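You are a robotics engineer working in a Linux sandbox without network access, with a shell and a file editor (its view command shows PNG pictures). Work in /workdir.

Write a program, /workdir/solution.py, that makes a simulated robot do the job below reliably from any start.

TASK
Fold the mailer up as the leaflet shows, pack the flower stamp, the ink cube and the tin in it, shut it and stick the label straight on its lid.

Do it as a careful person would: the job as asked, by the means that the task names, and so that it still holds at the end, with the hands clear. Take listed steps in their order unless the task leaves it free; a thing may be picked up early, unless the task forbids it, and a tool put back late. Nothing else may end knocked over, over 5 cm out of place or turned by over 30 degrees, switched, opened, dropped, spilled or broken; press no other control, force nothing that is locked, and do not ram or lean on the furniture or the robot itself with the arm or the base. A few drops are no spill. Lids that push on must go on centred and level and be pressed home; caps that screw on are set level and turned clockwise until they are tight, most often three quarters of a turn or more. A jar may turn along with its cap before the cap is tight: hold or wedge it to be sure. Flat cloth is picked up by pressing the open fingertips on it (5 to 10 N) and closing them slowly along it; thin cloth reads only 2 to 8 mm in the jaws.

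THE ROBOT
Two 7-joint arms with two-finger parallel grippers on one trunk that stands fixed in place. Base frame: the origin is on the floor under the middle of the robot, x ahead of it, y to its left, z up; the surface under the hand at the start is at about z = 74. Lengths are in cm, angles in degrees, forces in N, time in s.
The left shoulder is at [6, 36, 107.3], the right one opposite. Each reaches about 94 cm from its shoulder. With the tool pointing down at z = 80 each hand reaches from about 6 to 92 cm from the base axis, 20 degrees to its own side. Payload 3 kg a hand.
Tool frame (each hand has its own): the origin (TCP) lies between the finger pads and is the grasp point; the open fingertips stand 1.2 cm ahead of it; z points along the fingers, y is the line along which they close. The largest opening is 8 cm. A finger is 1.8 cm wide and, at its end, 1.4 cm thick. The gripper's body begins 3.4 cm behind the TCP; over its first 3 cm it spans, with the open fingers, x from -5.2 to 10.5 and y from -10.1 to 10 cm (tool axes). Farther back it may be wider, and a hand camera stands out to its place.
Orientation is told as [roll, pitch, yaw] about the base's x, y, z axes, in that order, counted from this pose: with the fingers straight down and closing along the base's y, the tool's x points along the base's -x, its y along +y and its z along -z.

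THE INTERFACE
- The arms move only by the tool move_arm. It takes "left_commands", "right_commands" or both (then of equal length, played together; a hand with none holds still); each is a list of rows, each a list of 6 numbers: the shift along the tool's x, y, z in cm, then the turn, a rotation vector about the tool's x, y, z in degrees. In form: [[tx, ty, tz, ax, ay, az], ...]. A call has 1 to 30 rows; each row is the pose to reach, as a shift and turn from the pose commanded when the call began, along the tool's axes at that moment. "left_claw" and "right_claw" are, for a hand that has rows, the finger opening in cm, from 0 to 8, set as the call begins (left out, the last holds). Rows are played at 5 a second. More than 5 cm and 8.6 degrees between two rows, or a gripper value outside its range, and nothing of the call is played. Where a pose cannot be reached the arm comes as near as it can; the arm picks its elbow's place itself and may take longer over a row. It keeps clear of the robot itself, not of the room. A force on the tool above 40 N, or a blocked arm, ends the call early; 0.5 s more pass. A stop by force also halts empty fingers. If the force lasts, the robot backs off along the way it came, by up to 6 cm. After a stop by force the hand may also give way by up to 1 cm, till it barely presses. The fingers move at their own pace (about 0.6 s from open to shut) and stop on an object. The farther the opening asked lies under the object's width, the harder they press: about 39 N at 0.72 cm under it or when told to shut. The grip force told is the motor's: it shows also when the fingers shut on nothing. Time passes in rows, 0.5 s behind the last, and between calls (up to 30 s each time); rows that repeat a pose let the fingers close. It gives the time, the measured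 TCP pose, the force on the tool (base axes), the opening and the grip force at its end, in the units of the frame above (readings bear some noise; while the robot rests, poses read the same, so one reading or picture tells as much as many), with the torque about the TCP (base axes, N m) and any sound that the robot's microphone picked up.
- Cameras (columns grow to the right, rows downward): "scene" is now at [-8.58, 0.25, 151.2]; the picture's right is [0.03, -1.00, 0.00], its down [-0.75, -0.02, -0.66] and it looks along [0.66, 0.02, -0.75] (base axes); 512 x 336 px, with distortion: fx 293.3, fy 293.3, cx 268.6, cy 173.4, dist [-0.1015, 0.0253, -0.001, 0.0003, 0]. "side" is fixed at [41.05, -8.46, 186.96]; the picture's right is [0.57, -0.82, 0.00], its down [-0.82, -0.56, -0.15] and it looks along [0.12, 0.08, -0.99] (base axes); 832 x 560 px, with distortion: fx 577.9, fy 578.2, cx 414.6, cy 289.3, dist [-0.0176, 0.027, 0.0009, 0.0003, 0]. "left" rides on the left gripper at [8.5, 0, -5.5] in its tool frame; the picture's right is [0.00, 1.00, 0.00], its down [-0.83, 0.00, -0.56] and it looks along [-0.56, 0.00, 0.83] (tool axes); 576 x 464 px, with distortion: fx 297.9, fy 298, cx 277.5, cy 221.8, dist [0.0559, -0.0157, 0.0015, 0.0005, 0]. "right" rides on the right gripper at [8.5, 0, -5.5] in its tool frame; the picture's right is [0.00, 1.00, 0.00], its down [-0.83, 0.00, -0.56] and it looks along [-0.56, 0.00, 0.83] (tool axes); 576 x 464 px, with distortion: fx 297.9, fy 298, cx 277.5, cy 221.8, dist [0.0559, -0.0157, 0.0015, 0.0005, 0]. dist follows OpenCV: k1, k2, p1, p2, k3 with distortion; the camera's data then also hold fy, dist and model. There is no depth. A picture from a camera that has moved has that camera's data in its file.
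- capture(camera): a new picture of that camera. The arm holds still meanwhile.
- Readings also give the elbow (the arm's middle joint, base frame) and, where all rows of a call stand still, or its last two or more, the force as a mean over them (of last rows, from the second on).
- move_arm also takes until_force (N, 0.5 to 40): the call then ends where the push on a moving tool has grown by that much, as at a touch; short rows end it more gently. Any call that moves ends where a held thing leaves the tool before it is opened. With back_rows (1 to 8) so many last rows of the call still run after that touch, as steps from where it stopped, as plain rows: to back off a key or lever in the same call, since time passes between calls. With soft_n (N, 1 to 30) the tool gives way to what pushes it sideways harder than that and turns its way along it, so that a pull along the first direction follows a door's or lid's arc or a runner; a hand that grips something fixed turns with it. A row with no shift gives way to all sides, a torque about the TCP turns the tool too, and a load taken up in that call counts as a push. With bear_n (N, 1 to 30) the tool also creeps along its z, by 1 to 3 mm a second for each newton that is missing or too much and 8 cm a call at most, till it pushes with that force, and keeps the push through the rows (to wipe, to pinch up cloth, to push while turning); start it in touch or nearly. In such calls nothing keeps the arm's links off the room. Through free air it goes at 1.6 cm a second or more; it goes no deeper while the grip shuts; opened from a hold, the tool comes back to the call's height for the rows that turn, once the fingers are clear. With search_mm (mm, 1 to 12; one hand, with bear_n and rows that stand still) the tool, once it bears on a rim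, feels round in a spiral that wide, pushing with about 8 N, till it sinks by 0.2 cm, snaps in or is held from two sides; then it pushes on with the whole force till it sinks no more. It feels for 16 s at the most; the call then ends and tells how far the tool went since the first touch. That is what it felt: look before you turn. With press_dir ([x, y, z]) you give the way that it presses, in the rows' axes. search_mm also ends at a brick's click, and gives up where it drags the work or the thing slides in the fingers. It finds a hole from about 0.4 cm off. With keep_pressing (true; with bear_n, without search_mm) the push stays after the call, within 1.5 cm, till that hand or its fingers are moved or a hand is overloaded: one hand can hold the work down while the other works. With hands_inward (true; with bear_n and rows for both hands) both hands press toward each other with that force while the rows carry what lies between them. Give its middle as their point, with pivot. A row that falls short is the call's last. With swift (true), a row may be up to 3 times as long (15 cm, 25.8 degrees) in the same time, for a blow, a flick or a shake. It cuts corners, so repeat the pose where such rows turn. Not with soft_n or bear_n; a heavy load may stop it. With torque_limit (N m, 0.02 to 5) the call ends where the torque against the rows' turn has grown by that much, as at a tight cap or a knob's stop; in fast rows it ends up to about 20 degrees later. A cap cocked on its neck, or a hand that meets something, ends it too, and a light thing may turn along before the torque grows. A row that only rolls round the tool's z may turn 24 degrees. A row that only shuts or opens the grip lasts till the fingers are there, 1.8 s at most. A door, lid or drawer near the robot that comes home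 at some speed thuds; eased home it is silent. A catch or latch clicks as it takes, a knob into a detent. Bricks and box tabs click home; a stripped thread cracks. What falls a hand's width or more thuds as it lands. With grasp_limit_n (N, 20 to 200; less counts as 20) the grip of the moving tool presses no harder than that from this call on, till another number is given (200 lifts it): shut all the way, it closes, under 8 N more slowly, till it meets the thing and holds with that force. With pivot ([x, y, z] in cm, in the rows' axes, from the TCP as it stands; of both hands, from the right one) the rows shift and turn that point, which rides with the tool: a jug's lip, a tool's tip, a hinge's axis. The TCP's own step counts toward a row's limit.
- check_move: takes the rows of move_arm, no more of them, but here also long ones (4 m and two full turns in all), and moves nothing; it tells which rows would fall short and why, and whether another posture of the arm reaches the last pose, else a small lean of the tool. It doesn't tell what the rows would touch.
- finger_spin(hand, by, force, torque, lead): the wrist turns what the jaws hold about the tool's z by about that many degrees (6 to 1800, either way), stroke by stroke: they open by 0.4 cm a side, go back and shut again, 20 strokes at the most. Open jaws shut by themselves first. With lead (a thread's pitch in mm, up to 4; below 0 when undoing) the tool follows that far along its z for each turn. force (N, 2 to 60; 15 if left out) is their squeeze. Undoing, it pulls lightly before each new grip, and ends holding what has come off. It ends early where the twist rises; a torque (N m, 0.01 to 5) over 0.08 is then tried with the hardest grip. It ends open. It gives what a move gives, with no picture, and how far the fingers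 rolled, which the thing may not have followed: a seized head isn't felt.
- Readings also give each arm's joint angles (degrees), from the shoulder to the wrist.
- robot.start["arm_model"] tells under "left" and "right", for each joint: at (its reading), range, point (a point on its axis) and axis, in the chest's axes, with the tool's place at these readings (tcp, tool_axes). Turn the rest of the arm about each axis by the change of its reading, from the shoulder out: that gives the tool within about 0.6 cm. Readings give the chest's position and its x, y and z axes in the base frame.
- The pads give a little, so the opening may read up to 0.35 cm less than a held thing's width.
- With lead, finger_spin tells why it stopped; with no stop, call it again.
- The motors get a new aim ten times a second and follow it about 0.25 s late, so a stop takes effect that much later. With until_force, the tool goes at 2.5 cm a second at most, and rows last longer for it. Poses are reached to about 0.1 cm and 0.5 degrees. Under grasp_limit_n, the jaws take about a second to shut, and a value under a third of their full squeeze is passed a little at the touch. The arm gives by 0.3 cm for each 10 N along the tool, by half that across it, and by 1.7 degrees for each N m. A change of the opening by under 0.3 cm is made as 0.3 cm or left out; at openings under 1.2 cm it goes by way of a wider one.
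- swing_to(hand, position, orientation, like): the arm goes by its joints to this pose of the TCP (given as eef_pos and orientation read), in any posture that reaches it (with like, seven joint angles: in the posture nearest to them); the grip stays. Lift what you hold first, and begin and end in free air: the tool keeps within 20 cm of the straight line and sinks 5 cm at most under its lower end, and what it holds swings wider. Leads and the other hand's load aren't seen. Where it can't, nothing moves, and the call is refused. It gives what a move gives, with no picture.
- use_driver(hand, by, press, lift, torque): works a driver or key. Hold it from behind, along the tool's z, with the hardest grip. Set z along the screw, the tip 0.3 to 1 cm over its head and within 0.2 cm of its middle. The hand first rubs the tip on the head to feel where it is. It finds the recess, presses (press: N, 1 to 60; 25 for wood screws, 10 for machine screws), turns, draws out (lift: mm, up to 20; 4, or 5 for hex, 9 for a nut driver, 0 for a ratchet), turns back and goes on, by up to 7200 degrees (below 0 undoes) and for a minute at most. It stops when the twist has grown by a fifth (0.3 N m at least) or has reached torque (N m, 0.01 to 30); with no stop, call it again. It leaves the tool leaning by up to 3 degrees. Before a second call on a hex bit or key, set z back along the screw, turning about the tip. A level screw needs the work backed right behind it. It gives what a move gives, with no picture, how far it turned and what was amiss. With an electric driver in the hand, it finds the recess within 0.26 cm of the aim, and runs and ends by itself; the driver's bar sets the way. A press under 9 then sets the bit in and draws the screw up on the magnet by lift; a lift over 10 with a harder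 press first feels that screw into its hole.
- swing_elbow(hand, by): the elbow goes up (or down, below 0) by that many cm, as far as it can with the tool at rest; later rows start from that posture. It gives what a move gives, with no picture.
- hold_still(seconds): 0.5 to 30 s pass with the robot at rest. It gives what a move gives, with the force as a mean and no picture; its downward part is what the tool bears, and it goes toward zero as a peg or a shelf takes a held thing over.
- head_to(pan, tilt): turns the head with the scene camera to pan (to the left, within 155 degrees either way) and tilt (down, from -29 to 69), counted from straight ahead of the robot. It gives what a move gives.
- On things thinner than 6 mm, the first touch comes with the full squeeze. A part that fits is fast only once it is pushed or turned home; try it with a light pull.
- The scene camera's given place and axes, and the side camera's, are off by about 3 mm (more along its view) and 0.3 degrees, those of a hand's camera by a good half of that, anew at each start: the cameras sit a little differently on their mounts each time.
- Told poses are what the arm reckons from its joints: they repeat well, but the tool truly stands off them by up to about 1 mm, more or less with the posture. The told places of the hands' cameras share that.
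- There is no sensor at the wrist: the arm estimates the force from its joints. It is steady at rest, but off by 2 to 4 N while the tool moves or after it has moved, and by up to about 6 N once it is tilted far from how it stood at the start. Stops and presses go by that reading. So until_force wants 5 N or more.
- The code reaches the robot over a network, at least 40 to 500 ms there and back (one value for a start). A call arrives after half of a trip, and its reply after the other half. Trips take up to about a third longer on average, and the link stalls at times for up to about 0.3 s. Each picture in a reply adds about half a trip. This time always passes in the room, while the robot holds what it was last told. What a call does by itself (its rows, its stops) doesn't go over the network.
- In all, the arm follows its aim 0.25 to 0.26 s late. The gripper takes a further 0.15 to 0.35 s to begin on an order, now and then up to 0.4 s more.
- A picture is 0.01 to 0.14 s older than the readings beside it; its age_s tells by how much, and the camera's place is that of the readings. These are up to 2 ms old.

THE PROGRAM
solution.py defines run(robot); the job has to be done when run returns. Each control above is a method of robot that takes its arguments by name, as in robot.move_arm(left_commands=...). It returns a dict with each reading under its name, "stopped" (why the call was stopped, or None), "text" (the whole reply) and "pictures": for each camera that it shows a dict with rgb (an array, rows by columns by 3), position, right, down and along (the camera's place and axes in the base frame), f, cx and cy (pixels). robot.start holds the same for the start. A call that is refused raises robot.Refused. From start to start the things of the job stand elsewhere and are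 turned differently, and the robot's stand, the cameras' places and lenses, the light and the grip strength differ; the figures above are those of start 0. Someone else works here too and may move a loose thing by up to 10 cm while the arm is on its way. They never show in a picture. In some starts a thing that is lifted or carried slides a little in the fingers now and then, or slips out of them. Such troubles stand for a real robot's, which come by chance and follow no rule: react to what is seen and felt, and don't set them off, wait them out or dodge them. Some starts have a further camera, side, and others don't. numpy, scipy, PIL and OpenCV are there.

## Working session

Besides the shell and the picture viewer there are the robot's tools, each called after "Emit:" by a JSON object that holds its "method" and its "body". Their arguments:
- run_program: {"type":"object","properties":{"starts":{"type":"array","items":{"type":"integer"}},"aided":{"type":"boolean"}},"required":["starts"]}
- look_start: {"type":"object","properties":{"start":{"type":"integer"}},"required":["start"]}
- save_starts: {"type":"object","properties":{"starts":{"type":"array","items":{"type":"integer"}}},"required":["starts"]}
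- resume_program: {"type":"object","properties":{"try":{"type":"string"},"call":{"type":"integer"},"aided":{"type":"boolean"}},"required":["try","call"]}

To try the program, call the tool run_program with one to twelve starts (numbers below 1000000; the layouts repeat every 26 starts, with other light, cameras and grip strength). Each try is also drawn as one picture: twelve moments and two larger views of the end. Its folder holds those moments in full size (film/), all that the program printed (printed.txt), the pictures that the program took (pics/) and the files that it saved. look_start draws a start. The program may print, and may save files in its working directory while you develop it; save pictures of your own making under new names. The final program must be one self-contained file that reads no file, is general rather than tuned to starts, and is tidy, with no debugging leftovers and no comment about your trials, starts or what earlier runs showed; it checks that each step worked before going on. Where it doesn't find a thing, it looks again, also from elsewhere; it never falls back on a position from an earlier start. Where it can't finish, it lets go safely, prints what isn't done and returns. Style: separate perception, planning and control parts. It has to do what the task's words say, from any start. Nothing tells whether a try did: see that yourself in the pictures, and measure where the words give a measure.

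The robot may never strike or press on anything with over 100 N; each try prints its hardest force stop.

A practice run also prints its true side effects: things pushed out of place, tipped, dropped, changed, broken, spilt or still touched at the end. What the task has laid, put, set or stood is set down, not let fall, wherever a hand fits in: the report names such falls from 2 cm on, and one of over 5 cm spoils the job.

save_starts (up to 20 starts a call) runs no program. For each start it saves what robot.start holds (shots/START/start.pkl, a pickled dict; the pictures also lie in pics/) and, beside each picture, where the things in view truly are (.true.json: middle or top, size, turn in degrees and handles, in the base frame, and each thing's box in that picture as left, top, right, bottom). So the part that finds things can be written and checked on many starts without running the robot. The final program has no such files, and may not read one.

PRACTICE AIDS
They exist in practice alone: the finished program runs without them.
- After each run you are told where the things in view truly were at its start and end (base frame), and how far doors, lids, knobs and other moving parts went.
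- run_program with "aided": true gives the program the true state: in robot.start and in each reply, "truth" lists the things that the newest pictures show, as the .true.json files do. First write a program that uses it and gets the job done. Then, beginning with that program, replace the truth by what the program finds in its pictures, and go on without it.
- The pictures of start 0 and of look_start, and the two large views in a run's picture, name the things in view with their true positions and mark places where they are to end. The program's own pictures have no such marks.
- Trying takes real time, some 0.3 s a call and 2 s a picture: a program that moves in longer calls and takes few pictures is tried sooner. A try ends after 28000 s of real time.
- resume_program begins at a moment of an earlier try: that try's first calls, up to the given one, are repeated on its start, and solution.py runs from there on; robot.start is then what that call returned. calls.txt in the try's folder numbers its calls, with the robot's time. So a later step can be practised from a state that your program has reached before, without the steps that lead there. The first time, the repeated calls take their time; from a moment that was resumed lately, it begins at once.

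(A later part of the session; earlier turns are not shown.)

Emit:
{"method": "run_program", "body": {"starts": [16,19,23,7,4,8,22,12,18], "aided": true}}

```text
start 16: the program ran to its end; ended at 64 s after 31 calls; force stops 0; side effects: kit label is still touched; picture: runs/075_start16/film.png
truly, at the start (base frame, cm): mailer middle [41.3, 7.2, 74.1], turned -102.0 degrees; flower stamp middle [45.6, 50.7, 75.8], turned -8.0 degrees; mailer inside top [41.7, 7.2, 74.2], turned -102.0 degrees; ink cube middle [43.8, 42.6, 75.8], turned -18.0 degrees; tin middle [42.0, 34.5, 75.7], turned -12.0 degrees; label middle [45.3, -25.3, 81.5], turned -67.0 degrees; project board middle [43.8, 42.6, 74.4], turned -12.0 degrees; mailer back wall middle [50.1, 5.4, 74.1], turned to -0.0 degrees (shut 90.0, open 0.0); mailer left inner wall middle [45.1, 25.1, 74.1], turned to 0.0 degrees (shut 90.0, open 0.0); mailer lid middle [58.7, 3.5, 74.1], turned to 0.0 degrees (shut 90.0, open 0.0); mailer left wall top middle [44.5, 21.9, 74.1], turned to 0.0 degrees (shut 90.0, open 0.0); mailer right back ear middle [47.6, -5.3, 74.1], turned to 0.0 degrees (shut 90.0, open 0.0); mailer right lid wing middle [56.8, -6.4, 74.1], turned to 0.0 degrees (shut 90.0, open 0.0); mailer left back ear middle [52.2, 16.1, 74.1], turned to 0.0 degrees (shut 90.0, open 0.0); mailer left lid wing middle [61.0, 13.4, 74.1], turned to 0.0 degrees (shut 90.0, open 0.0); mailer left front ear middle [35.0, 19.8, 74.1], turned to -0.0 degrees (shut 90.0, open 0.0)
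truly, at the end (base frame, cm): mailer middle [41.3, 7.2, 74.1], turned -102.0 degrees; flower stamp middle [45.6, 50.7, 75.8], turned -8.0 degrees; mailer inside top [41.7, 7.2, 74.2], turned -102.0 degrees; ink cube middle [43.8, 42.6, 75.8], turned -18.0 degrees; tin middle [42.0, 34.5, 75.7], turned -12.0 degrees; label middle [42.9, 17.4, 87.0], turned -91.0 degrees; mailer left back ear middle [52.2, 16.1, 74.1], turned to 0.0 degrees (shut 90.0, open 0.0); mailer left outer wall middle [43.8, 18.7, 74.1], turned to -0.0 degrees (shut 90.0, open 0.0); mailer left wall top middle [44.5, 21.9, 74.1], turned to 0.0 degrees (shut 90.0, open 0.0); mailer back wall middle [50.1, 5.4, 74.1], turned to -0.0 degrees (shut 90.0, open 0.0); mailer left inner wall middle [45.1, 25.1, 74.1], turned to 0.0 degrees (shut 90.0, open 0.0); mailer left lid wing middle [61.0, 13.4, 74.1], turned to 0.0 degrees (shut 90.0, open 0.0); mailer left front ear middle [35.0, 19.8, 74.1], turned to -0.0 degrees (shut 90.0, open 0.0); mailer lid middle [58.7, 3.5, 74.1], turned to 0.0 degrees (shut 90.0, open 0.0); mailer front wall middle [32.6, 9.1, 74.1], turned to 0.0 degrees (shut 90.0, open 0.0); mailer right back ear middle [47.6, -5.3, 74.1], turned to 0.0 degrees (shut 90.0, open 0.0)
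truly, parts that move: mailer back wall turns from 90 (shut) to 0 (open) degrees: -0 at the start, -0 to -0 on the way, -0 at the end; mailer left inner wall turns from 90 (shut) to 0 (open) degrees: 0 at the start, 0 to 0 on the way, 0 at the end; mailer lid turns from 90 (shut) to 0 (open) degrees: 0 at the start, 0 to 0 on the way, 0 at the end; mailer left wall top turns from 90 (shut) to 0 (open) degrees: 0 at the start, 0 to 0 on the way, 0 at the end; mailer right back ear turns from 90 (shut) to 0 (open) degrees: 0 at the start, 0 to 0 on the way, 0 at the end; mailer right lid wing turns from 90 (shut) to 0 (open) degrees: 0 at the start, 0 to 0 on the way, 0 at the end; mailer left back ear turns from 90 (shut) to 0 (open) degrees: 0 at the start, 0 to 0 on the way, 0 at the end; mailer left lid wing turns from 90 (shut) to 0 (open) degrees: 0 at the start, 0 to 0 on the way, 0 at the end

start 19: the program ran to its end; ended at 51 s after 30 calls; force stops 0; side effects: kit label is still touched; picture: runs/075_start19/film.png
truly, at the start (base frame, cm): mailer middle [41.1, -3.2, 74.1], turned -81.0 degrees; flower stamp middle [47.4, 25.3, 75.8], turned -105.0 degrees; mailer inside top [41.5, -3.2, 74.2], turned -81.0 degrees; ink cube middle [39.5, 27.9, 75.8], turned -115.0 degrees; tin middle [31.6, 30.6, 75.7], turned -109.0 degrees; label middle [44.8, -35.8, 81.5], turned -74.0 degrees; project board middle [39.5, 27.9, 74.4], turned -109.0 degrees; mailer left inner wall middle [38.2, 14.9, 74.1], turned to 0.0 degrees (shut 90.0, open 0.0); mailer left wall top middle [38.7, 11.6, 74.1], turned to 0.0 degrees (shut 90.0, open 0.0); mailer left back ear middle [48.0, 9.0, 74.1], turned to 0.0 degrees (shut 90.0, open 0.0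); label feeder middle [48.9, -34.6, 77.7], turned -74.0 degrees; mailer left lid wing middle [57.2, 9.6, 74.1], turned to 0.0 degrees (shut 90.0, open 0.0); mailer left outer wall middle [39.2, 8.3, 74.1], turned to -0.0 degrees (shut 90.0, open 0.0); mailer right lid wing middle [60.4, -10.3, 74.1], turned to 0.0 degrees (shut 90.0, open 0.0); mailer right back ear middle [51.5, -12.6, 74.1], turned to 0.0 degrees (shut 90.0, open 0.0); mailer right inner wall middle [44.0, -21.3, 74.1], turned to 0.0 degrees (shut 90.0, open 0.0)
truly, at the end (base frame, cm): mailer middle [41.1, -3.2, 74.1], turned -81.0 degrees; flower stamp middle [47.4, 25.3, 75.8], turned -105.0 degrees; mailer inside top [41.5, -3.2, 74.2], turned -81.0 degrees; ink cube middle [39.5, 27.9, 75.8], turned -115.0 degrees; tin middle [31.6, 30.6, 75.7], turned -109.0 degrees; label middle [42.5, 7.6, 87.3], turned -90.0 degrees; mailer left back ear middle [48.0, 9.0, 74.1], turned to 0.0 degrees (shut 90.0, open 0.0); mailer back wall middle [49.9, -1.8, 74.1], turned to -0.0 degrees (shut 90.0, open 0.0); mailer left outer wall middle [39.2, 8.3, 74.1], turned to -0.0 degrees (shut 90.0, open 0.0); mailer left lid wing middle [57.2, 9.6, 74.1], turned to 0.0 degrees (shut 90.0, open 0.0); mailer left wall top middle [38.7, 11.6, 74.1], turned to 0.0 degrees (shut 90.0, open 0.0); mailer lid middle [58.6, -0.4, 74.1], turned to -0.0 degrees (shut 90.0, open 0.0); mailer left inner wall middle [38.2, 14.9, 74.1], turned to 0.0 degrees (shut 90.0, open 0.0); mailer left front ear middle [30.7, 6.2, 74.1], turned to -0.0 degrees (shut 90.0, open 0.0); mailer right back ear middle [51.5, -12.6, 74.1], turned to 0.0 degrees (shut 90.0, open 0.0); mailer front wall middle [32.3, -4.6, 74.1], turned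 to 0.0 degrees (shut 90.0, open 0.0)
truly, parts that move: mailer left inner wall turns from 90 (shut) to 0 (open) degrees: 0 at the start, 0 to 0 on the way, 0 at the end; mailer left wall top turns from 90 (shut) to 0 (open) degrees: 0 at the start, 0 to 0 on the way, 0 at the end; mailer left back ear turns from 90 (shut) to 0 (open) degrees: 0 at the start, 0 to 0 on the way, 0 at the end; mailer left lid wing turns from 90 (shut) to 0 (open) degrees: 0 at the start, 0 to 0 on the way, 0 at the end; mailer left outer wall turns from 90 (shut) to 0 (open) degrees: -0 at the start, -0 to -0 on the way, -0 at the end; mailer right lid wing turns from 90 (shut) to 0 (open) degrees: 0 at the start, 0 to 0 on the way, 0 at the end; mailer right back ear turns from 90 (shut) to 0 (open) degrees: 0 at the start, 0 to 0 on the way, 0 at the end; mailer right inner wall turns from 90 (shut) to 0 (open) degrees: 0 at the start, 0 to 0 on the way, 0 at the end

start 23: the program ran to its end; ended at 57 s after 30 calls; force stops 0; side effects: kit label is still touched; picture: runs/075_start23/film.png
truly, at the start (base frame, cm): mailer middle [40.3, 1.4, 74.1], turned -90.0 degrees; flower stamp middle [45.5, 33.8, 75.8], turned -159.0 degrees; mailer inside top [40.7, 1.4, 74.2], turned -90.0 degrees; ink cube middle [43.1, 41.7, 75.8], turned -169.0 degrees; tin middle [40.7, 49.6, 75.7], turned -163.0 degrees; label middle [48.9, -21.9, 81.5], turned -106.0 degrees; mailer right back ear middle [49.0, -9.6, 74.1], turned to 0.0 degrees (shut 90.0, open 0.0); mailer back wall middle [49.2, 1.4, 74.1], turned to -0.0 degrees (shut 90.0, open 0.0); mailer right outer wall middle [40.2, -10.3, 74.1], turned to -0.0 degrees (shut 90.0, open 0.0); mailer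 right lid wing middle [58.2, -8.7, 74.1], turned to 0.0 degrees (shut 90.0, open 0.0); mailer right wall top middle [40.2, -13.6, 74.1], turned to 0.0 degrees (shut 90.0, open 0.0); label feeder middle [53.0, -23.1, 77.7], turned -106.0 degrees; mailer right inner wall middle [40.2, -16.9, 74.1], turned to 0.0 degrees (shut 90.0, open 0.0); mailer lid middle [58.0, 1.3, 74.1], turned to -0.0 degrees (shut 90.0, open 0.0); project board middle [43.1, 41.7, 74.4], turned -163.0 degrees; mailer right front ear middle [31.4, -9.5, 74.1], turned to -0.0 degrees (shut 90.0, open 0.0)
truly, at the end (base frame, cm): mailer middle [40.3, 1.4, 74.1], turned -90.0 degrees; flower stamp middle [45.5, 33.8, 75.8], turned -159.0 degrees; mailer inside top [40.7, 1.4, 74.2], turned -90.0 degrees; ink cube middle [43.1, 41.7, 75.8], turned -169.0 degrees; tin middle [40.7, 49.6, 75.7], turned -163.0 degrees; label middle [41.5, 16.7, 87.3], turned -90.0 degrees; mailer left back ear middle [49.1, 12.3, 74.1], turned to 0.0 degrees (shut 90.0, open 0.0); mailer left outer wall middle [40.3, 13.1, 74.1], turned to -0.0 degrees (shut 90.0, open 0.0); mailer left wall top middle [40.3, 16.4, 74.1], turned to 0.0 degrees (shut 90.0, open 0.0); mailer left inner wall middle [40.3, 19.7, 74.1], turned to 0.0 degrees (shut 90.0, open 0.0); mailer left lid wing middle [58.2, 11.4, 74.1], turned to 0.0 degrees (shut 90.0, open 0.0); mailer back wall middle [49.2, 1.4, 74.1], turned to -0.0 degrees (shut 90.0, open 0.0); mailer left front ear middle [31.5, 12.3, 74.1], turned to -0.0 degrees (shut 90.0, open 0.0); mailer lid middle [58.0, 1.3, 74.1], turned to -0.0 degrees (shut 90.0, open 0.0); mailer front wall middle [31.3, 1.4, 74.1], turned to 0.0 degrees (shut 90.0, open 0.0); mailer right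 back ear middle [49.0, -9.6, 74.1], turned to 0.0 degrees (shut 90.0, open 0.0)
truly, parts that move: mailer right back ear turns from 90 (shut) to 0 (open) degrees: 0 at the start, 0 to 0 on the way, 0 at the end; mailer back wall turns from 90 (shut) to 0 (open) degrees: -0 at the start, -0 to -0 on the way, -0 at the end; mailer right outer wall turns from 90 (shut) to 0 (open) degrees: -0 at the start, -0 to -0 on the way, -0 at the end; mailer right lid wing turns from 90 (shut) to 0 (open) degrees: 0 at the start, 0 to 0 on the way, 0 at the end; mailer right wall top turns from 90 (shut) to 0 (open) degrees: 0 at the start, 0 to 0 on the way, 0 at the end; mailer right inner wall turns from 90 (shut) to 0 (open) degrees: 0 at the start, 0 to 0 on the way, 0 at the end; mailer lid turns from 90 (shut) to 0 (open) degrees: -0 at the start, -0 to -0 on the way, -0 at the end; mailer right front ear turns from 90 (shut) to 0 (open) degrees: -0 at the start, -0 to -0 on the way, -0 at the end

start 7: the program ran to its end; ended at 65 s after 31 calls; force stops 0; side effects: kit label is still touched; picture: runs/075_start7/film.png
truly, at the start (base frame, cm): mailer middle [40.9, 0.2, 74.1], turned -105.0 degrees; flower stamp middle [42.4, 42.5, 75.8], turned 46.0 degrees; mailer inside top [41.3, 0.1, 74.2], turned -105.0 degrees; ink cube middle [48.0, 36.3, 75.8], turned 36.0 degrees; tin middle [53.5, 30.1, 75.7], turned 42.0 degrees; label middle [47.6, -30.3, 81.5], turned -107.0 degrees; mailer back wall middle [49.6, -2.1, 74.1], turned to -0.0 degrees (shut 90.0, open 0.0); project board middle [48.0, 36.3, 74.4], turned 42.0 degrees; mailer right back ear middle [46.6, -12.7, 74.1], turned to 0.0 degrees (shut 90.0, open 0.0); mailer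 lid middle [58.1, -4.5, 74.1], turned to 0.0 degrees (shut 90.0, open 0.0); mailer right lid wing middle [55.6, -14.2, 74.1], turned to 0.0 degrees (shut 90.0, open 0.0); mailer right outer wall middle [37.9, -11.1, 74.1], turned to -0.0 degrees (shut 90.0, open 0.0); mailer left back ear middle [52.3, 8.5, 74.1], turned to 0.0 degrees (shut 90.0, open 0.0); mailer right wall top middle [37.0, -14.3, 74.1], turned to 0.0 degrees (shut 90.0, open 0.0); mailer left lid wing middle [60.9, 5.2, 74.1], turned to 0.0 degrees (shut 90.0, open 0.0); mailer left outer wall middle [44.0, 11.5, 74.1], turned to -0.0 degrees (shut 90.0, open 0.0)
truly, at the end (base frame, cm): mailer middle [40.9, 0.2, 74.1], turned -105.0 degrees; flower stamp middle [42.4, 42.5, 75.8], turned 46.0 degrees; mailer inside top [41.3, 0.1, 74.2], turned -105.0 degrees; ink cube middle [48.0, 36.3, 75.8], turned 36.0 degrees; tin middle [53.5, 30.1, 75.7], turned 42.0 degrees; label middle [47.9, 40.0, 91.9], turned 0.0 degrees; mailer left back ear middle [52.3, 8.5, 74.1], turned to 0.0 degrees (shut 90.0, open 0.0); mailer left outer wall middle [44.0, 11.5, 74.1], turned to -0.0 degrees (shut 90.0, open 0.0); mailer left wall top middle [44.9, 14.7, 74.1], turned to 0.0 degrees (shut 90.0, open 0.0); mailer left inner wall middle [45.7, 17.9, 74.1], turned to 0.0 degrees (shut 90.0, open 0.0); mailer back wall middle [49.6, -2.1, 74.1], turned to -0.0 degrees (shut 90.0, open 0.0); mailer left lid wing middle [60.9, 5.2, 74.1], turned to 0.0 degrees (shut 90.0, open 0.0); mailer left front ear middle [35.3, 13.0, 74.1], turned to -0.0 degrees (shut 90.0, open 0.0); mailer lid middle [58.1, -4.5, 74.1], turned to 0.0 degrees (shut 90.0, open 0.0); mailer front wall middle [32.3, 2.5, 74.1], turned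 to 0.0 degrees (shut 90.0, open 0.0); project board middle [48.0, 36.3, 74.4], turned 42.0 degrees
truly, parts that move: mailer back wall turns from 90 (shut) to 0 (open) degrees: -0 at the start, -0 to -0 on the way, -0 at the end; mailer right back ear turns from 90 (shut) to 0 (open) degrees: 0 at the start, 0 to 0 on the way, 0 at the end; mailer lid turns from 90 (shut) to 0 (open) degrees: 0 at the start, 0 to 0 on the way, 0 at the end; mailer right lid wing turns from 90 (shut) to 0 (open) degrees: 0 at the start, 0 to 0 on the way, 0 at the end; mailer right outer wall turns from 90 (shut) to 0 (open) degrees: -0 at the start, -0 to -0 on the way, -0 at the end; mailer left back ear turns from 90 (shut) to 0 (open) degrees: 0 at the start, 0 to 0 on the way, 0 at the end; mailer right wall top turns from 90 (shut) to 0 (open) degrees: 0 at the start, 0 to 0 on the way, 0 at the end; mailer left lid wing turns from 90 (shut) to 0 (open) degrees: 0 at the start, 0 to 0 on the way, 0 at the end

start 4: the program ran to its end; ended at 58 s after 29 calls; force stops 0; side effects: kit label is still touched; picture: runs/075_start4/film.png
truly, at the start (base frame, cm): mailer middle [54.6, -9.7, 74.1], turned -95.0 degrees; flower stamp middle [54.9, 19.7, 75.8], turned 156.0 degrees; mailer inside top [55.0, -9.8, 74.2], turned -95.0 degrees; ink cube middle [58.8, 27.0, 75.8], turned 146.0 degrees; tin middle [62.7, 34.3, 75.7], turned 152.0 degrees; label middle [62.4, -38.6, 81.5], turned -98.0 degrees; project board middle [58.8, 27.0, 74.4], turned 152.0 degrees; mailer right wall top middle [53.3, -24.7, 74.1], turned to 0.0 degrees (shut 90.0, open 0.0); mailer right inner wall middle [53.0, -28.0, 74.1], turned to 0.0 degrees (shut 90.0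, open 0.0); mailer right outer wall middle [53.6, -21.4, 74.1], turned to -0.0 degrees (shut 90.0, open 0.0); mailer right back ear middle [62.4, -21.4, 74.1], turned to 0.0 degrees (shut 90.0, open 0.0); mailer right front ear middle [44.9, -19.9, 74.1], turned to -0.0 degrees (shut 90.0, open 0.0); label feeder middle [66.6, -39.2, 77.7], turned -98.0 degrees; mailer back wall middle [63.5, -10.5, 74.1], turned to -0.0 degrees (shut 90.0, open 0.0); mailer right lid wing middle [71.6, -21.3, 74.1], turned to 0.0 degrees (shut 90.0, open 0.0); mailer left inner wall middle [56.1, 8.5, 74.1], turned to 0.0 degrees (shut 90.0, open 0.0)
truly, at the end (base frame, cm): mailer middle [54.6, -9.7, 74.1], turned -95.0 degrees; flower stamp middle [54.9, 19.7, 75.8], turned 156.0 degrees; mailer inside top [55.0, -9.8, 74.2], turned -95.0 degrees; ink cube middle [58.8, 27.0, 75.8], turned 146.0 degrees; tin middle [62.7, 34.3, 75.7], turned 152.0 degrees; label middle [42.7, -4.5, 87.3], turned -89.0 degrees; mailer left front ear middle [46.7, 1.9, 74.1], turned to -0.0 degrees (shut 90.0, open 0.0); mailer front wall middle [45.7, -9.0, 74.1], turned to 0.0 degrees (shut 90.0, open 0.0); mailer left outer wall middle [55.6, 1.9, 74.1], turned to -0.0 degrees (shut 90.0, open 0.0); mailer left wall top middle [55.9, 5.2, 74.1], turned to 0.0 degrees (shut 90.0, open 0.0); mailer left inner wall middle [56.1, 8.5, 74.1], turned to 0.0 degrees (shut 90.0, open 0.0); mailer left back ear middle [64.3, 0.4, 74.1], turned to 0.0 degrees (shut 90.0, open 0.0); mailer back wall middle [63.5, -10.5, 74.1], turned to -0.0 degrees (shut 90.0, open 0.0); mailer right front ear middle [44.9, -19.9, 74.1], turned to -0.0 degrees (shut 90.0, open 0.0); mailer right outer wall middle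 [53.6, -21.4, 74.1], turned to -0.0 degrees (shut 90.0, open 0.0); mailer right wall top middle [53.3, -24.7, 74.1], turned to 0.0 degrees (shut 90.0, open 0.0)
truly, parts that move: mailer right wall top turns from 90 (shut) to 0 (open) degrees: 0 at the start, 0 to 0 on the way, 0 at the end; mailer right inner wall turns from 90 (shut) to 0 (open) degrees: 0 at the start, 0 to 0 on the way, 0 at the end; mailer right outer wall turns from 90 (shut) to 0 (open) degrees: -0 at the start, -0 to -0 on the way, -0 at the end; mailer right back ear turns from 90 (shut) to 0 (open) degrees: 0 at the start, 0 to 0 on the way, 0 at the end; mailer right front ear turns from 90 (shut) to 0 (open) degrees: -0 at the start, -0 to -0 on the way, -0 at the end; mailer back wall turns from 90 (shut) to 0 (open) degrees: -0 at the start, -0 to -0 on the way, -0 at the end; mailer right lid wing turns from 90 (shut) to 0 (open) degrees: 0 at the start, 0 to 0 on the way, 0 at the end; mailer left inner wall turns from 90 (shut) to 0 (open) degrees: 0 at the start, 0 to 0 on the way, 0 at the end

start 8: the program ran to its end; ended at 52 s after 30 calls; force stops 0; side effects: none; picture: runs/075_start8/film.png
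truly, at the start (base frame, cm): mailer middle [49.5, -3.4, 74.1], turned -72.0 degrees; flower stamp middle [41.0, 23.3, 75.8], turned 99.0 degrees; mailer inside top [49.8, -3.3, 74.2], turned -72.0 degrees; ink cube middle [49.3, 24.0, 75.8], turned 89.0 degrees; tin middle [57.6, 24.8, 75.7], turned 95.0 degrees; label middle [58.1, -37.4, 81.5], turned -94.0 degrees; mailer right inner wall middle [55.1, -20.8, 74.1], turned to 0.0 degrees (shut 90.0, open 0.0); mailer right wall top middle [54.1, -17.7, 74.1], turned to 0.0 degrees (shut 90.0, open 0.0); mailer right outer wall middle [53.0, -14.5, 74.1], turned to -0.0 degrees (shut 90.0, open 0.0); project board middle [49.3, 24.0, 74.4], turned 95.0 degrees; mailer right front ear middle [44.4, -16.5, 74.1], turned to -0.0 degrees (shut 90.0, open 0.0); mailer left lid wing middle [63.4, 11.7, 74.1], turned to 0.0 degrees (shut 90.0, open 0.0); mailer left back ear middle [54.5, 9.7, 74.1], turned to 0.0 degrees (shut 90.0, open 0.0); mailer right back ear middle [61.2, -11.1, 74.1], turned to 0.0 degrees (shut 90.0, open 0.0); label feeder middle [62.4, -37.7, 77.7], turned -94.0 degrees; mailer left inner wall middle [43.9, 14.0, 74.1], turned to 0.0 degrees (shut 90.0, open 0.0)
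truly, at the end (base frame, cm): mailer middle [49.5, -3.4, 74.1], turned -72.0 degrees; flower stamp middle [41.0, 23.3, 75.8], turned 99.0 degrees; mailer inside top [49.8, -3.3, 74.2], turned -72.0 degrees; ink cube middle [49.3, 24.0, 75.8], turned 89.0 degrees; tin middle [57.6, 24.8, 75.7], turned 95.0 degrees; label middle [50.0, 9.9, 88.9], turned 6.0 degrees; mailer left outer wall middle [45.9, 7.7, 74.1], turned to -0.0 degrees (shut 90.0, open 0.0); mailer back wall middle [58.0, -0.7, 74.1], turned to -0.0 degrees (shut 90.0, open 0.0); mailer front wall middle [41.0, -6.1, 74.1], turned to 0.0 degrees (shut 90.0, open 0.0); mailer left back ear middle [54.5, 9.7, 74.1], turned to 0.0 degrees (shut 90.0, open 0.0); mailer left wall top middle [44.9, 10.9, 74.1], turned to 0.0 degrees (shut 90.0, open 0.0); mailer left front ear middle [37.7, 4.3, 74.1], turned to -0.0 degrees (shut 90.0, open 0.0); mailer left inner wall middle [43.9, 14.0, 74.1], turned to 0.0 degrees (shut 90.0, open 0.0); mailer right outer wall middle [53.0, -14.5, 74.1], turned to -0.0 degrees (shut 90.0, open 0.0); mailer right back ear middle [61.2, -11.1, 74.1], turned to 0.0 degrees (shut 90.0, open 0.0); mailer right front ear middle [44.4, -16.5, 74.1], turned to -0.0 degrees (shut 90.0, open 0.0)
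truly, parts that move: mailer right inner wall turns from 90 (shut) to 0 (open) degrees: 0 at the start, 0 to 0 on the way, 0 at the end; mailer right wall top turns from 90 (shut) to 0 (open) degrees: 0 at the start, 0 to 0 on the way, 0 at the end; mailer right outer wall turns from 90 (shut) to 0 (open) degrees: -0 at the start, -0 to -0 on the way, -0 at the end; mailer right front ear turns from 90 (shut) to 0 (open) degrees: -0 at the start, -0 to -0 on the way, -0 at the end; mailer left lid wing turns from 90 (shut) to 0 (open) degrees: 0 at the start, 0 to 0 on the way, 0 at the end; mailer left back ear turns from 90 (shut) to 0 (open) degrees: 0 at the start, 0 to 0 on the way, 0 at the end; mailer right back ear turns from 90 (shut) to 0 (open) degrees: 0 at the start, 0 to 0 on the way, 0 at the end; mailer left inner wall turns from 90 (shut) to 0 (open) degrees: 0 at the start, 0 to 0 on the way, 0 at the end

start 22: the program ran to its end; ended at 50 s after 29 calls; force stops 0; side effects: kit label is still touched; picture: runs/075_start22/film.png
truly, at the start (base frame, cm): mailer middle [56.2, -0.7, 74.1], turned -118.0 degrees; flower stamp middle [47.9, 22.8, 75.9], turned 90.0 degrees; mailer inside top [56.6, -0.9, 74.2], turned -118.0 degrees; ink cube middle [56.2, 22.2, 75.9], turned 80.0 degrees; tin middle [64.5, 21.6, 76.0], turned 86.0 degrees; label middle [72.1, -39.9, 81.5], turned -57.0 degrees; project board middle [56.2, 22.2, 74.6], turned 86.0 degrees; mailer left inner wall middle [64.8, 15.5, 74.1], turned to 0.0 degrees (shut 90.0, open 0.0); mailer left front ear middle [53.6, 13.1, 74.1], turned to -0.0 degrees (shut 90.0, open 0.0); mailer left wall top middle [63.3, 12.6, 74.1], turned to 0.0 degrees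 (shut 90.0, open 0.0); mailer right back ear middle [58.9, -14.5, 74.1], turned to -0.0 degrees (shut 90.0, open 0.0); mailer left outer wall middle [61.7, 9.7, 74.1], turned to -0.1 degrees (shut 90.0, open 0.0); mailer right inner wall middle [47.7, -16.9, 74.1], turned to 0.0 degrees (shut 90.0, open 0.0); mailer right lid wing middle [67.4, -18.0, 74.1], turned to -0.0 degrees (shut 90.0, open 0.0); mailer right wall top middle [49.2, -14.0, 74.1], turned to 0.0 degrees (shut 90.0, open 0.0); mailer right outer wall middle [50.8, -11.0, 74.1], turned to -0.0 degrees (shut 90.0, open 0.0)
truly, at the end (base frame, cm): mailer middle [56.2, -0.7, 74.1], turned -118.0 degrees; flower stamp middle [47.9, 22.8, 75.9], turned 90.0 degrees; mailer inside top [56.6, -0.9, 74.2], turned -118.0 degrees; ink cube middle [56.2, 22.2, 75.9], turned 80.0 degrees; tin middle [64.5, 21.6, 76.0], turned 86.0 degrees; label middle [47.2, -3.8, 87.1], turned -90.0 degrees; mailer front wall middle [48.4, 3.5, 74.1], turned to 0.0 degrees (shut 90.0, open 0.0); mailer right outer wall middle [50.8, -11.0, 74.1], turned to -0.0 degrees (shut 90.0, open 0.0); mailer right front ear middle [43.3, -6.2, 74.1], turned to 0.0 degrees (shut 90.0, open 0.0); mailer back wall middle [64.2, -4.9, 74.1], turned to -0.1 degrees (shut 90.0, open 0.0); mailer right wall top middle [49.2, -14.0, 74.1], turned to 0.0 degrees (shut 90.0, open 0.0); mailer left front ear middle [53.6, 13.1, 74.1], turned to -0.0 degrees (shut 90.0, open 0.0); mailer left outer wall middle [61.7, 9.7, 74.1], turned to -0.1 degrees (shut 90.0, open 0.0); mailer right back ear middle [58.9, -14.5, 74.1], turned to -0.0 degrees (shut 90.0, open 0.0); mailer right inner wall middle [47.7, -16.9, 74.1], turned to 0.0 degrees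 (shut 90.0, open 0.0); mailer left wall top middle [63.3, 12.6, 74.1], turned to 0.0 degrees (shut 90.0, open 0.0)
truly, parts that move: mailer left inner wall turns from 90 (shut) to 0 (open) degrees: 0 at the start, 0 to 0 on the way, 0 at the end; mailer left front ear turns from 90 (shut) to 0 (open) degrees: -0 at the start, -0 to -0 on the way, -0 at the end; mailer left wall top turns from 90 (shut) to 0 (open) degrees: 0 at the start, 0 to 0 on the way, 0 at the end; mailer right back ear turns from 90 (shut) to 0 (open) degrees: -0 at the start, -0 to -0 on the way, -0 at the end; mailer left outer wall turns from 90 (shut) to 0 (open) degrees: -0.1 at the start, -0.1 to -0.1 on the way, -0.1 at the end; mailer right inner wall turns from 90 (shut) to 0 (open) degrees: 0 at the start, 0 to 0 on the way, 0 at the end; mailer right lid wing turns from 90 (shut) to 0 (open) degrees: -0 at the start, -0 to -0 on the way, -0 at the end; mailer right wall top turns from 90 (shut) to 0 (open) degrees: 0 at the start, 0 to 0 on the way, 0 at the end

start 12: the program ran to its end; ended at 53 s after 29 calls; force stops 0; side effects: kit label is still touched; picture: runs/075_start12/film.png
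truly, at the start (base frame, cm): mailer middle [49.5, 3.7, 74.1], turned 138.0 degrees; flower stamp middle [53.2, 31.7, 75.8], turned 64.0 degrees; mailer inside top [49.2, 3.4, 74.2], turned 138.0 degrees; ink cube middle [60.3, 27.5, 75.8], turned 54.0 degrees; tin middle [67.5, 23.3, 75.7], turned 60.0 degrees; label middle [53.0, -34.8, 81.5], turned -59.0 degrees; mailer left back ear middle [51.8, -10.2, 74.1], turned to 0.0 degrees (shut 90.0, open 0.0); project board middle [60.3, 27.5, 74.4], turned 60.0 degrees; mailer left lid wing middle [45.1, -16.4, 74.1], turned to 0.0 degrees (shut 90.0, open 0.0); mailer left inner wall middle [63.2, -8.5, 74.1], turned to 0.0 degrees (shut 90.0, open 0.0); label feeder middle [56.7, -32.6, 77.7], turned -59.0 degrees; mailer left wall top middle [60.7, -6.3, 74.1], turned to 0.0 degrees (shut 90.0, open 0.0); mailer left outer wall middle [58.2, -4.1, 74.1], turned to -0.0 degrees (shut 90.0, open 0.0); mailer back wall middle [43.6, -3.0, 74.1], turned to -0.0 degrees (shut 90.0, open 0.0); mailer lid middle [37.7, -9.6, 74.1], turned to 0.0 degrees (shut 90.0, open 0.0); mailer left front ear middle [63.5, 3.0, 74.1], turned to -0.0 degrees (shut 90.0, open 0.0)
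truly, at the end (base frame, cm): mailer middle [49.5, 3.7, 74.1], turned 138.0 degrees; flower stamp middle [53.2, 31.7, 75.8], turned 64.0 degrees; mailer inside top [49.2, 3.4, 74.2], turned 138.0 degrees; ink cube middle [60.3, 27.5, 75.8], turned 54.0 degrees; tin middle [67.5, 23.3, 75.7], turned 60.0 degrees; label middle [42.3, 3.2, 86.8], turned -90.0 degrees; mailer right outer wall middle [40.7, 11.4, 74.1], turned to -0.0 degrees (shut 90.0, open 0.0); mailer back wall middle [43.6, -3.0, 74.1], turned to -0.0 degrees (shut 90.0, open 0.0); mailer front wall middle [55.4, 10.3, 74.1], turned to 0.0 degrees (shut 90.0, open 0.0); mailer right wall top middle [38.3, 13.6, 74.1], turned to 0.0 degrees (shut 90.0, open 0.0); mailer right back ear middle [35.5, 4.3, 74.1], turned to 0.0 degrees (shut 90.0, open 0.0); mailer right front ear middle [47.1, 17.5, 74.1], turned to -0.0 degrees (shut 90.0, open 0.0); mailer right inner wall middle [35.8, 15.8, 74.1], turned to 0.0 degrees (shut 90.0, open 0.0); mailer left outer wall middle [58.2, -4.1, 74.1], turned to -0.0 degrees (shut 90.0, open 0.0); mailer right lid wing middle [30.0, -3.1, 74.1], turned to 0.0 degrees (shut 90.0, open 0.0); mailer left back ear middle [51.8, -10.2, 74.1], turned to 0.0 degrees (shut 90.0, open 0.0)
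truly, parts that move: mailer left back ear turns from 90 (shut) to 0 (open) degrees: 0 at the start, 0 to 0 on the way, 0 at the end; mailer left lid wing turns from 90 (shut) to 0 (open) degrees: 0 at the start, 0 to 0 on the way, 0 at the end; mailer left inner wall turns from 90 (shut) to 0 (open) degrees: 0 at the start, 0 to 0 on the way, 0 at the end; mailer left wall top turns from 90 (shut) to 0 (open) degrees: 0 at the start, 0 to 0 on the way, 0 at the end; mailer left outer wall turns from 90 (shut) to 0 (open) degrees: -0 at the start, -0 to -0 on the way, -0 at the end; mailer back wall turns from 90 (shut) to 0 (open) degrees: -0 at the start, -0 to -0 on the way, -0 at the end; mailer lid turns from 90 (shut) to 0 (open) degrees: 0 at the start, 0 to 0 on the way, 0 at the end; mailer left front ear turns from 90 (shut) to 0 (open) degrees: -0 at the start, -0 to -0 on the way, -0 at the end

start 18: the program ran to its end; ended at 61 s after 31 calls; force stops 0; side effects: kit label is still touched; picture: runs/075_start18/film.png
truly, at the start (base frame, cm): mailer middle [47.8, 5.1, 74.1], turned -96.0 degrees; flower stamp middle [50.2, 29.5, 76.0], turned 127.0 degrees; mailer inside top [48.2, 5.1, 74.2], turned -96.0 degrees; ink cube middle [57.2, 34.0, 75.9], turned 117.0 degrees; tin middle [64.2, 38.5, 75.8], turned 123.0 degrees; label middle [59.1, -28.0, 81.5], turned -71.0 degrees; mailer right lid wing middle [64.6, -6.7, 74.1], turned to -0.0 degrees (shut 90.0, open 0.0); label feeder middle [63.2, -26.6, 77.7], turned -71.0 degrees; mailer right back ear middle [55.4, -6.7, 74.1], turned to -0.0 degrees (shut 90.0, open 0.0); mailer lid middle [65.5, 3.3, 74.1], turned to -0.0 degrees (shut 90.0, open 0.0); mailer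 tuck flap middle [73.9, 2.4, 74.1], turned to 0.0 degrees (shut 90.0, open 0.0); mailer back wall middle [56.7, 4.2, 74.1], turned to 0.0 degrees (shut 90.0, open 0.0); mailer right wall top middle [46.2, -9.8, 74.1], turned to 0.0 degrees (shut 90.0, open 0.0); mailer right outer wall middle [46.6, -6.5, 74.1], turned to -0.0 degrees (shut 90.0, open 0.0); mailer right inner wall middle [45.9, -13.1, 74.1], turned to 0.0 degrees (shut 90.0, open 0.0); project board middle [57.2, 34.0, 74.6], turned 123.0 degrees
truly, at the end (base frame, cm): mailer middle [47.8, 5.1, 74.1], turned -96.0 degrees; flower stamp middle [50.2, 29.5, 76.0], turned 127.0 degrees; mailer inside top [48.2, 5.1, 74.2], turned -96.0 degrees; ink cube middle [57.2, 34.0, 75.9], turned 117.0 degrees; tin middle [64.2, 38.5, 75.8], turned 123.0 degrees; label middle [42.2, 11.4, 87.2], turned -90.0 degrees; mailer front wall middle [38.9, 6.0, 74.1], turned to -0.0 degrees (shut 90.0, open 0.0); mailer left outer wall middle [49.0, 16.8, 74.1], turned to 0.1 degrees (shut 90.0, open 0.0); mailer back wall middle [56.7, 4.2, 74.1], turned to 0.0 degrees (shut 90.0, open 0.0); mailer left front ear middle [40.1, 16.9, 74.1], turned to -0.0 degrees (shut 90.0, open 0.0); mailer left wall top middle [49.3, 20.1, 74.1], turned to -0.1 degrees (shut 90.0, open 0.0); mailer left back ear middle [57.6, 15.1, 74.1], turned to 0.0 degrees (shut 90.0, open 0.0); mailer right outer wall middle [46.6, -6.5, 74.1], turned to -0.0 degrees (shut 90.0, open 0.0); mailer left inner wall middle [49.6, 23.3, 74.1], turned to -0.1 degrees (shut 90.0, open 0.0); mailer right front ear middle [37.9, -4.9, 74.1], turned to -0.0 degrees (shut 90.0, open 0.0); mailer right back ear middle [55.4, -6.7, 74.1], turned to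 -0.0 degrees (shut 90.0, open 0.0)
truly, parts that move: mailer right lid wing turns from 90 (shut) to 0 (open) degrees: -0 at the start, -0 to -0 on the way, -0 at the end; mailer right back ear turns from 90 (shut) to 0 (open) degrees: -0 at the start, -0 to -0 on the way, -0 at the end; mailer lid turns from 90 (shut) to 0 (open) degrees: -0 at the start, -0 to -0 on the way, -0 at the end; mailer tuck flap turns from 90 (shut) to 0 (open) degrees: 0 at the start, 0 to 0 on the way, 0 at the end; mailer back wall turns from 90 (shut) to 0 (open) degrees: 0 at the start, 0 to 0 on the way, 0 at the end; mailer right wall top turns from 90 (shut) to 0 (open) degrees: 0 at the start, 0 to 0 on the way, 0 at the end; mailer right outer wall turns from 90 (shut) to 0 (open) degrees: -0 at the start, -0 to -0 on the way, -0 at the end; mailer right inner wall turns from 90 (shut) to 0 (open) degrees: 0 at the start, 0 to 0 on the way, 0 at the end
```

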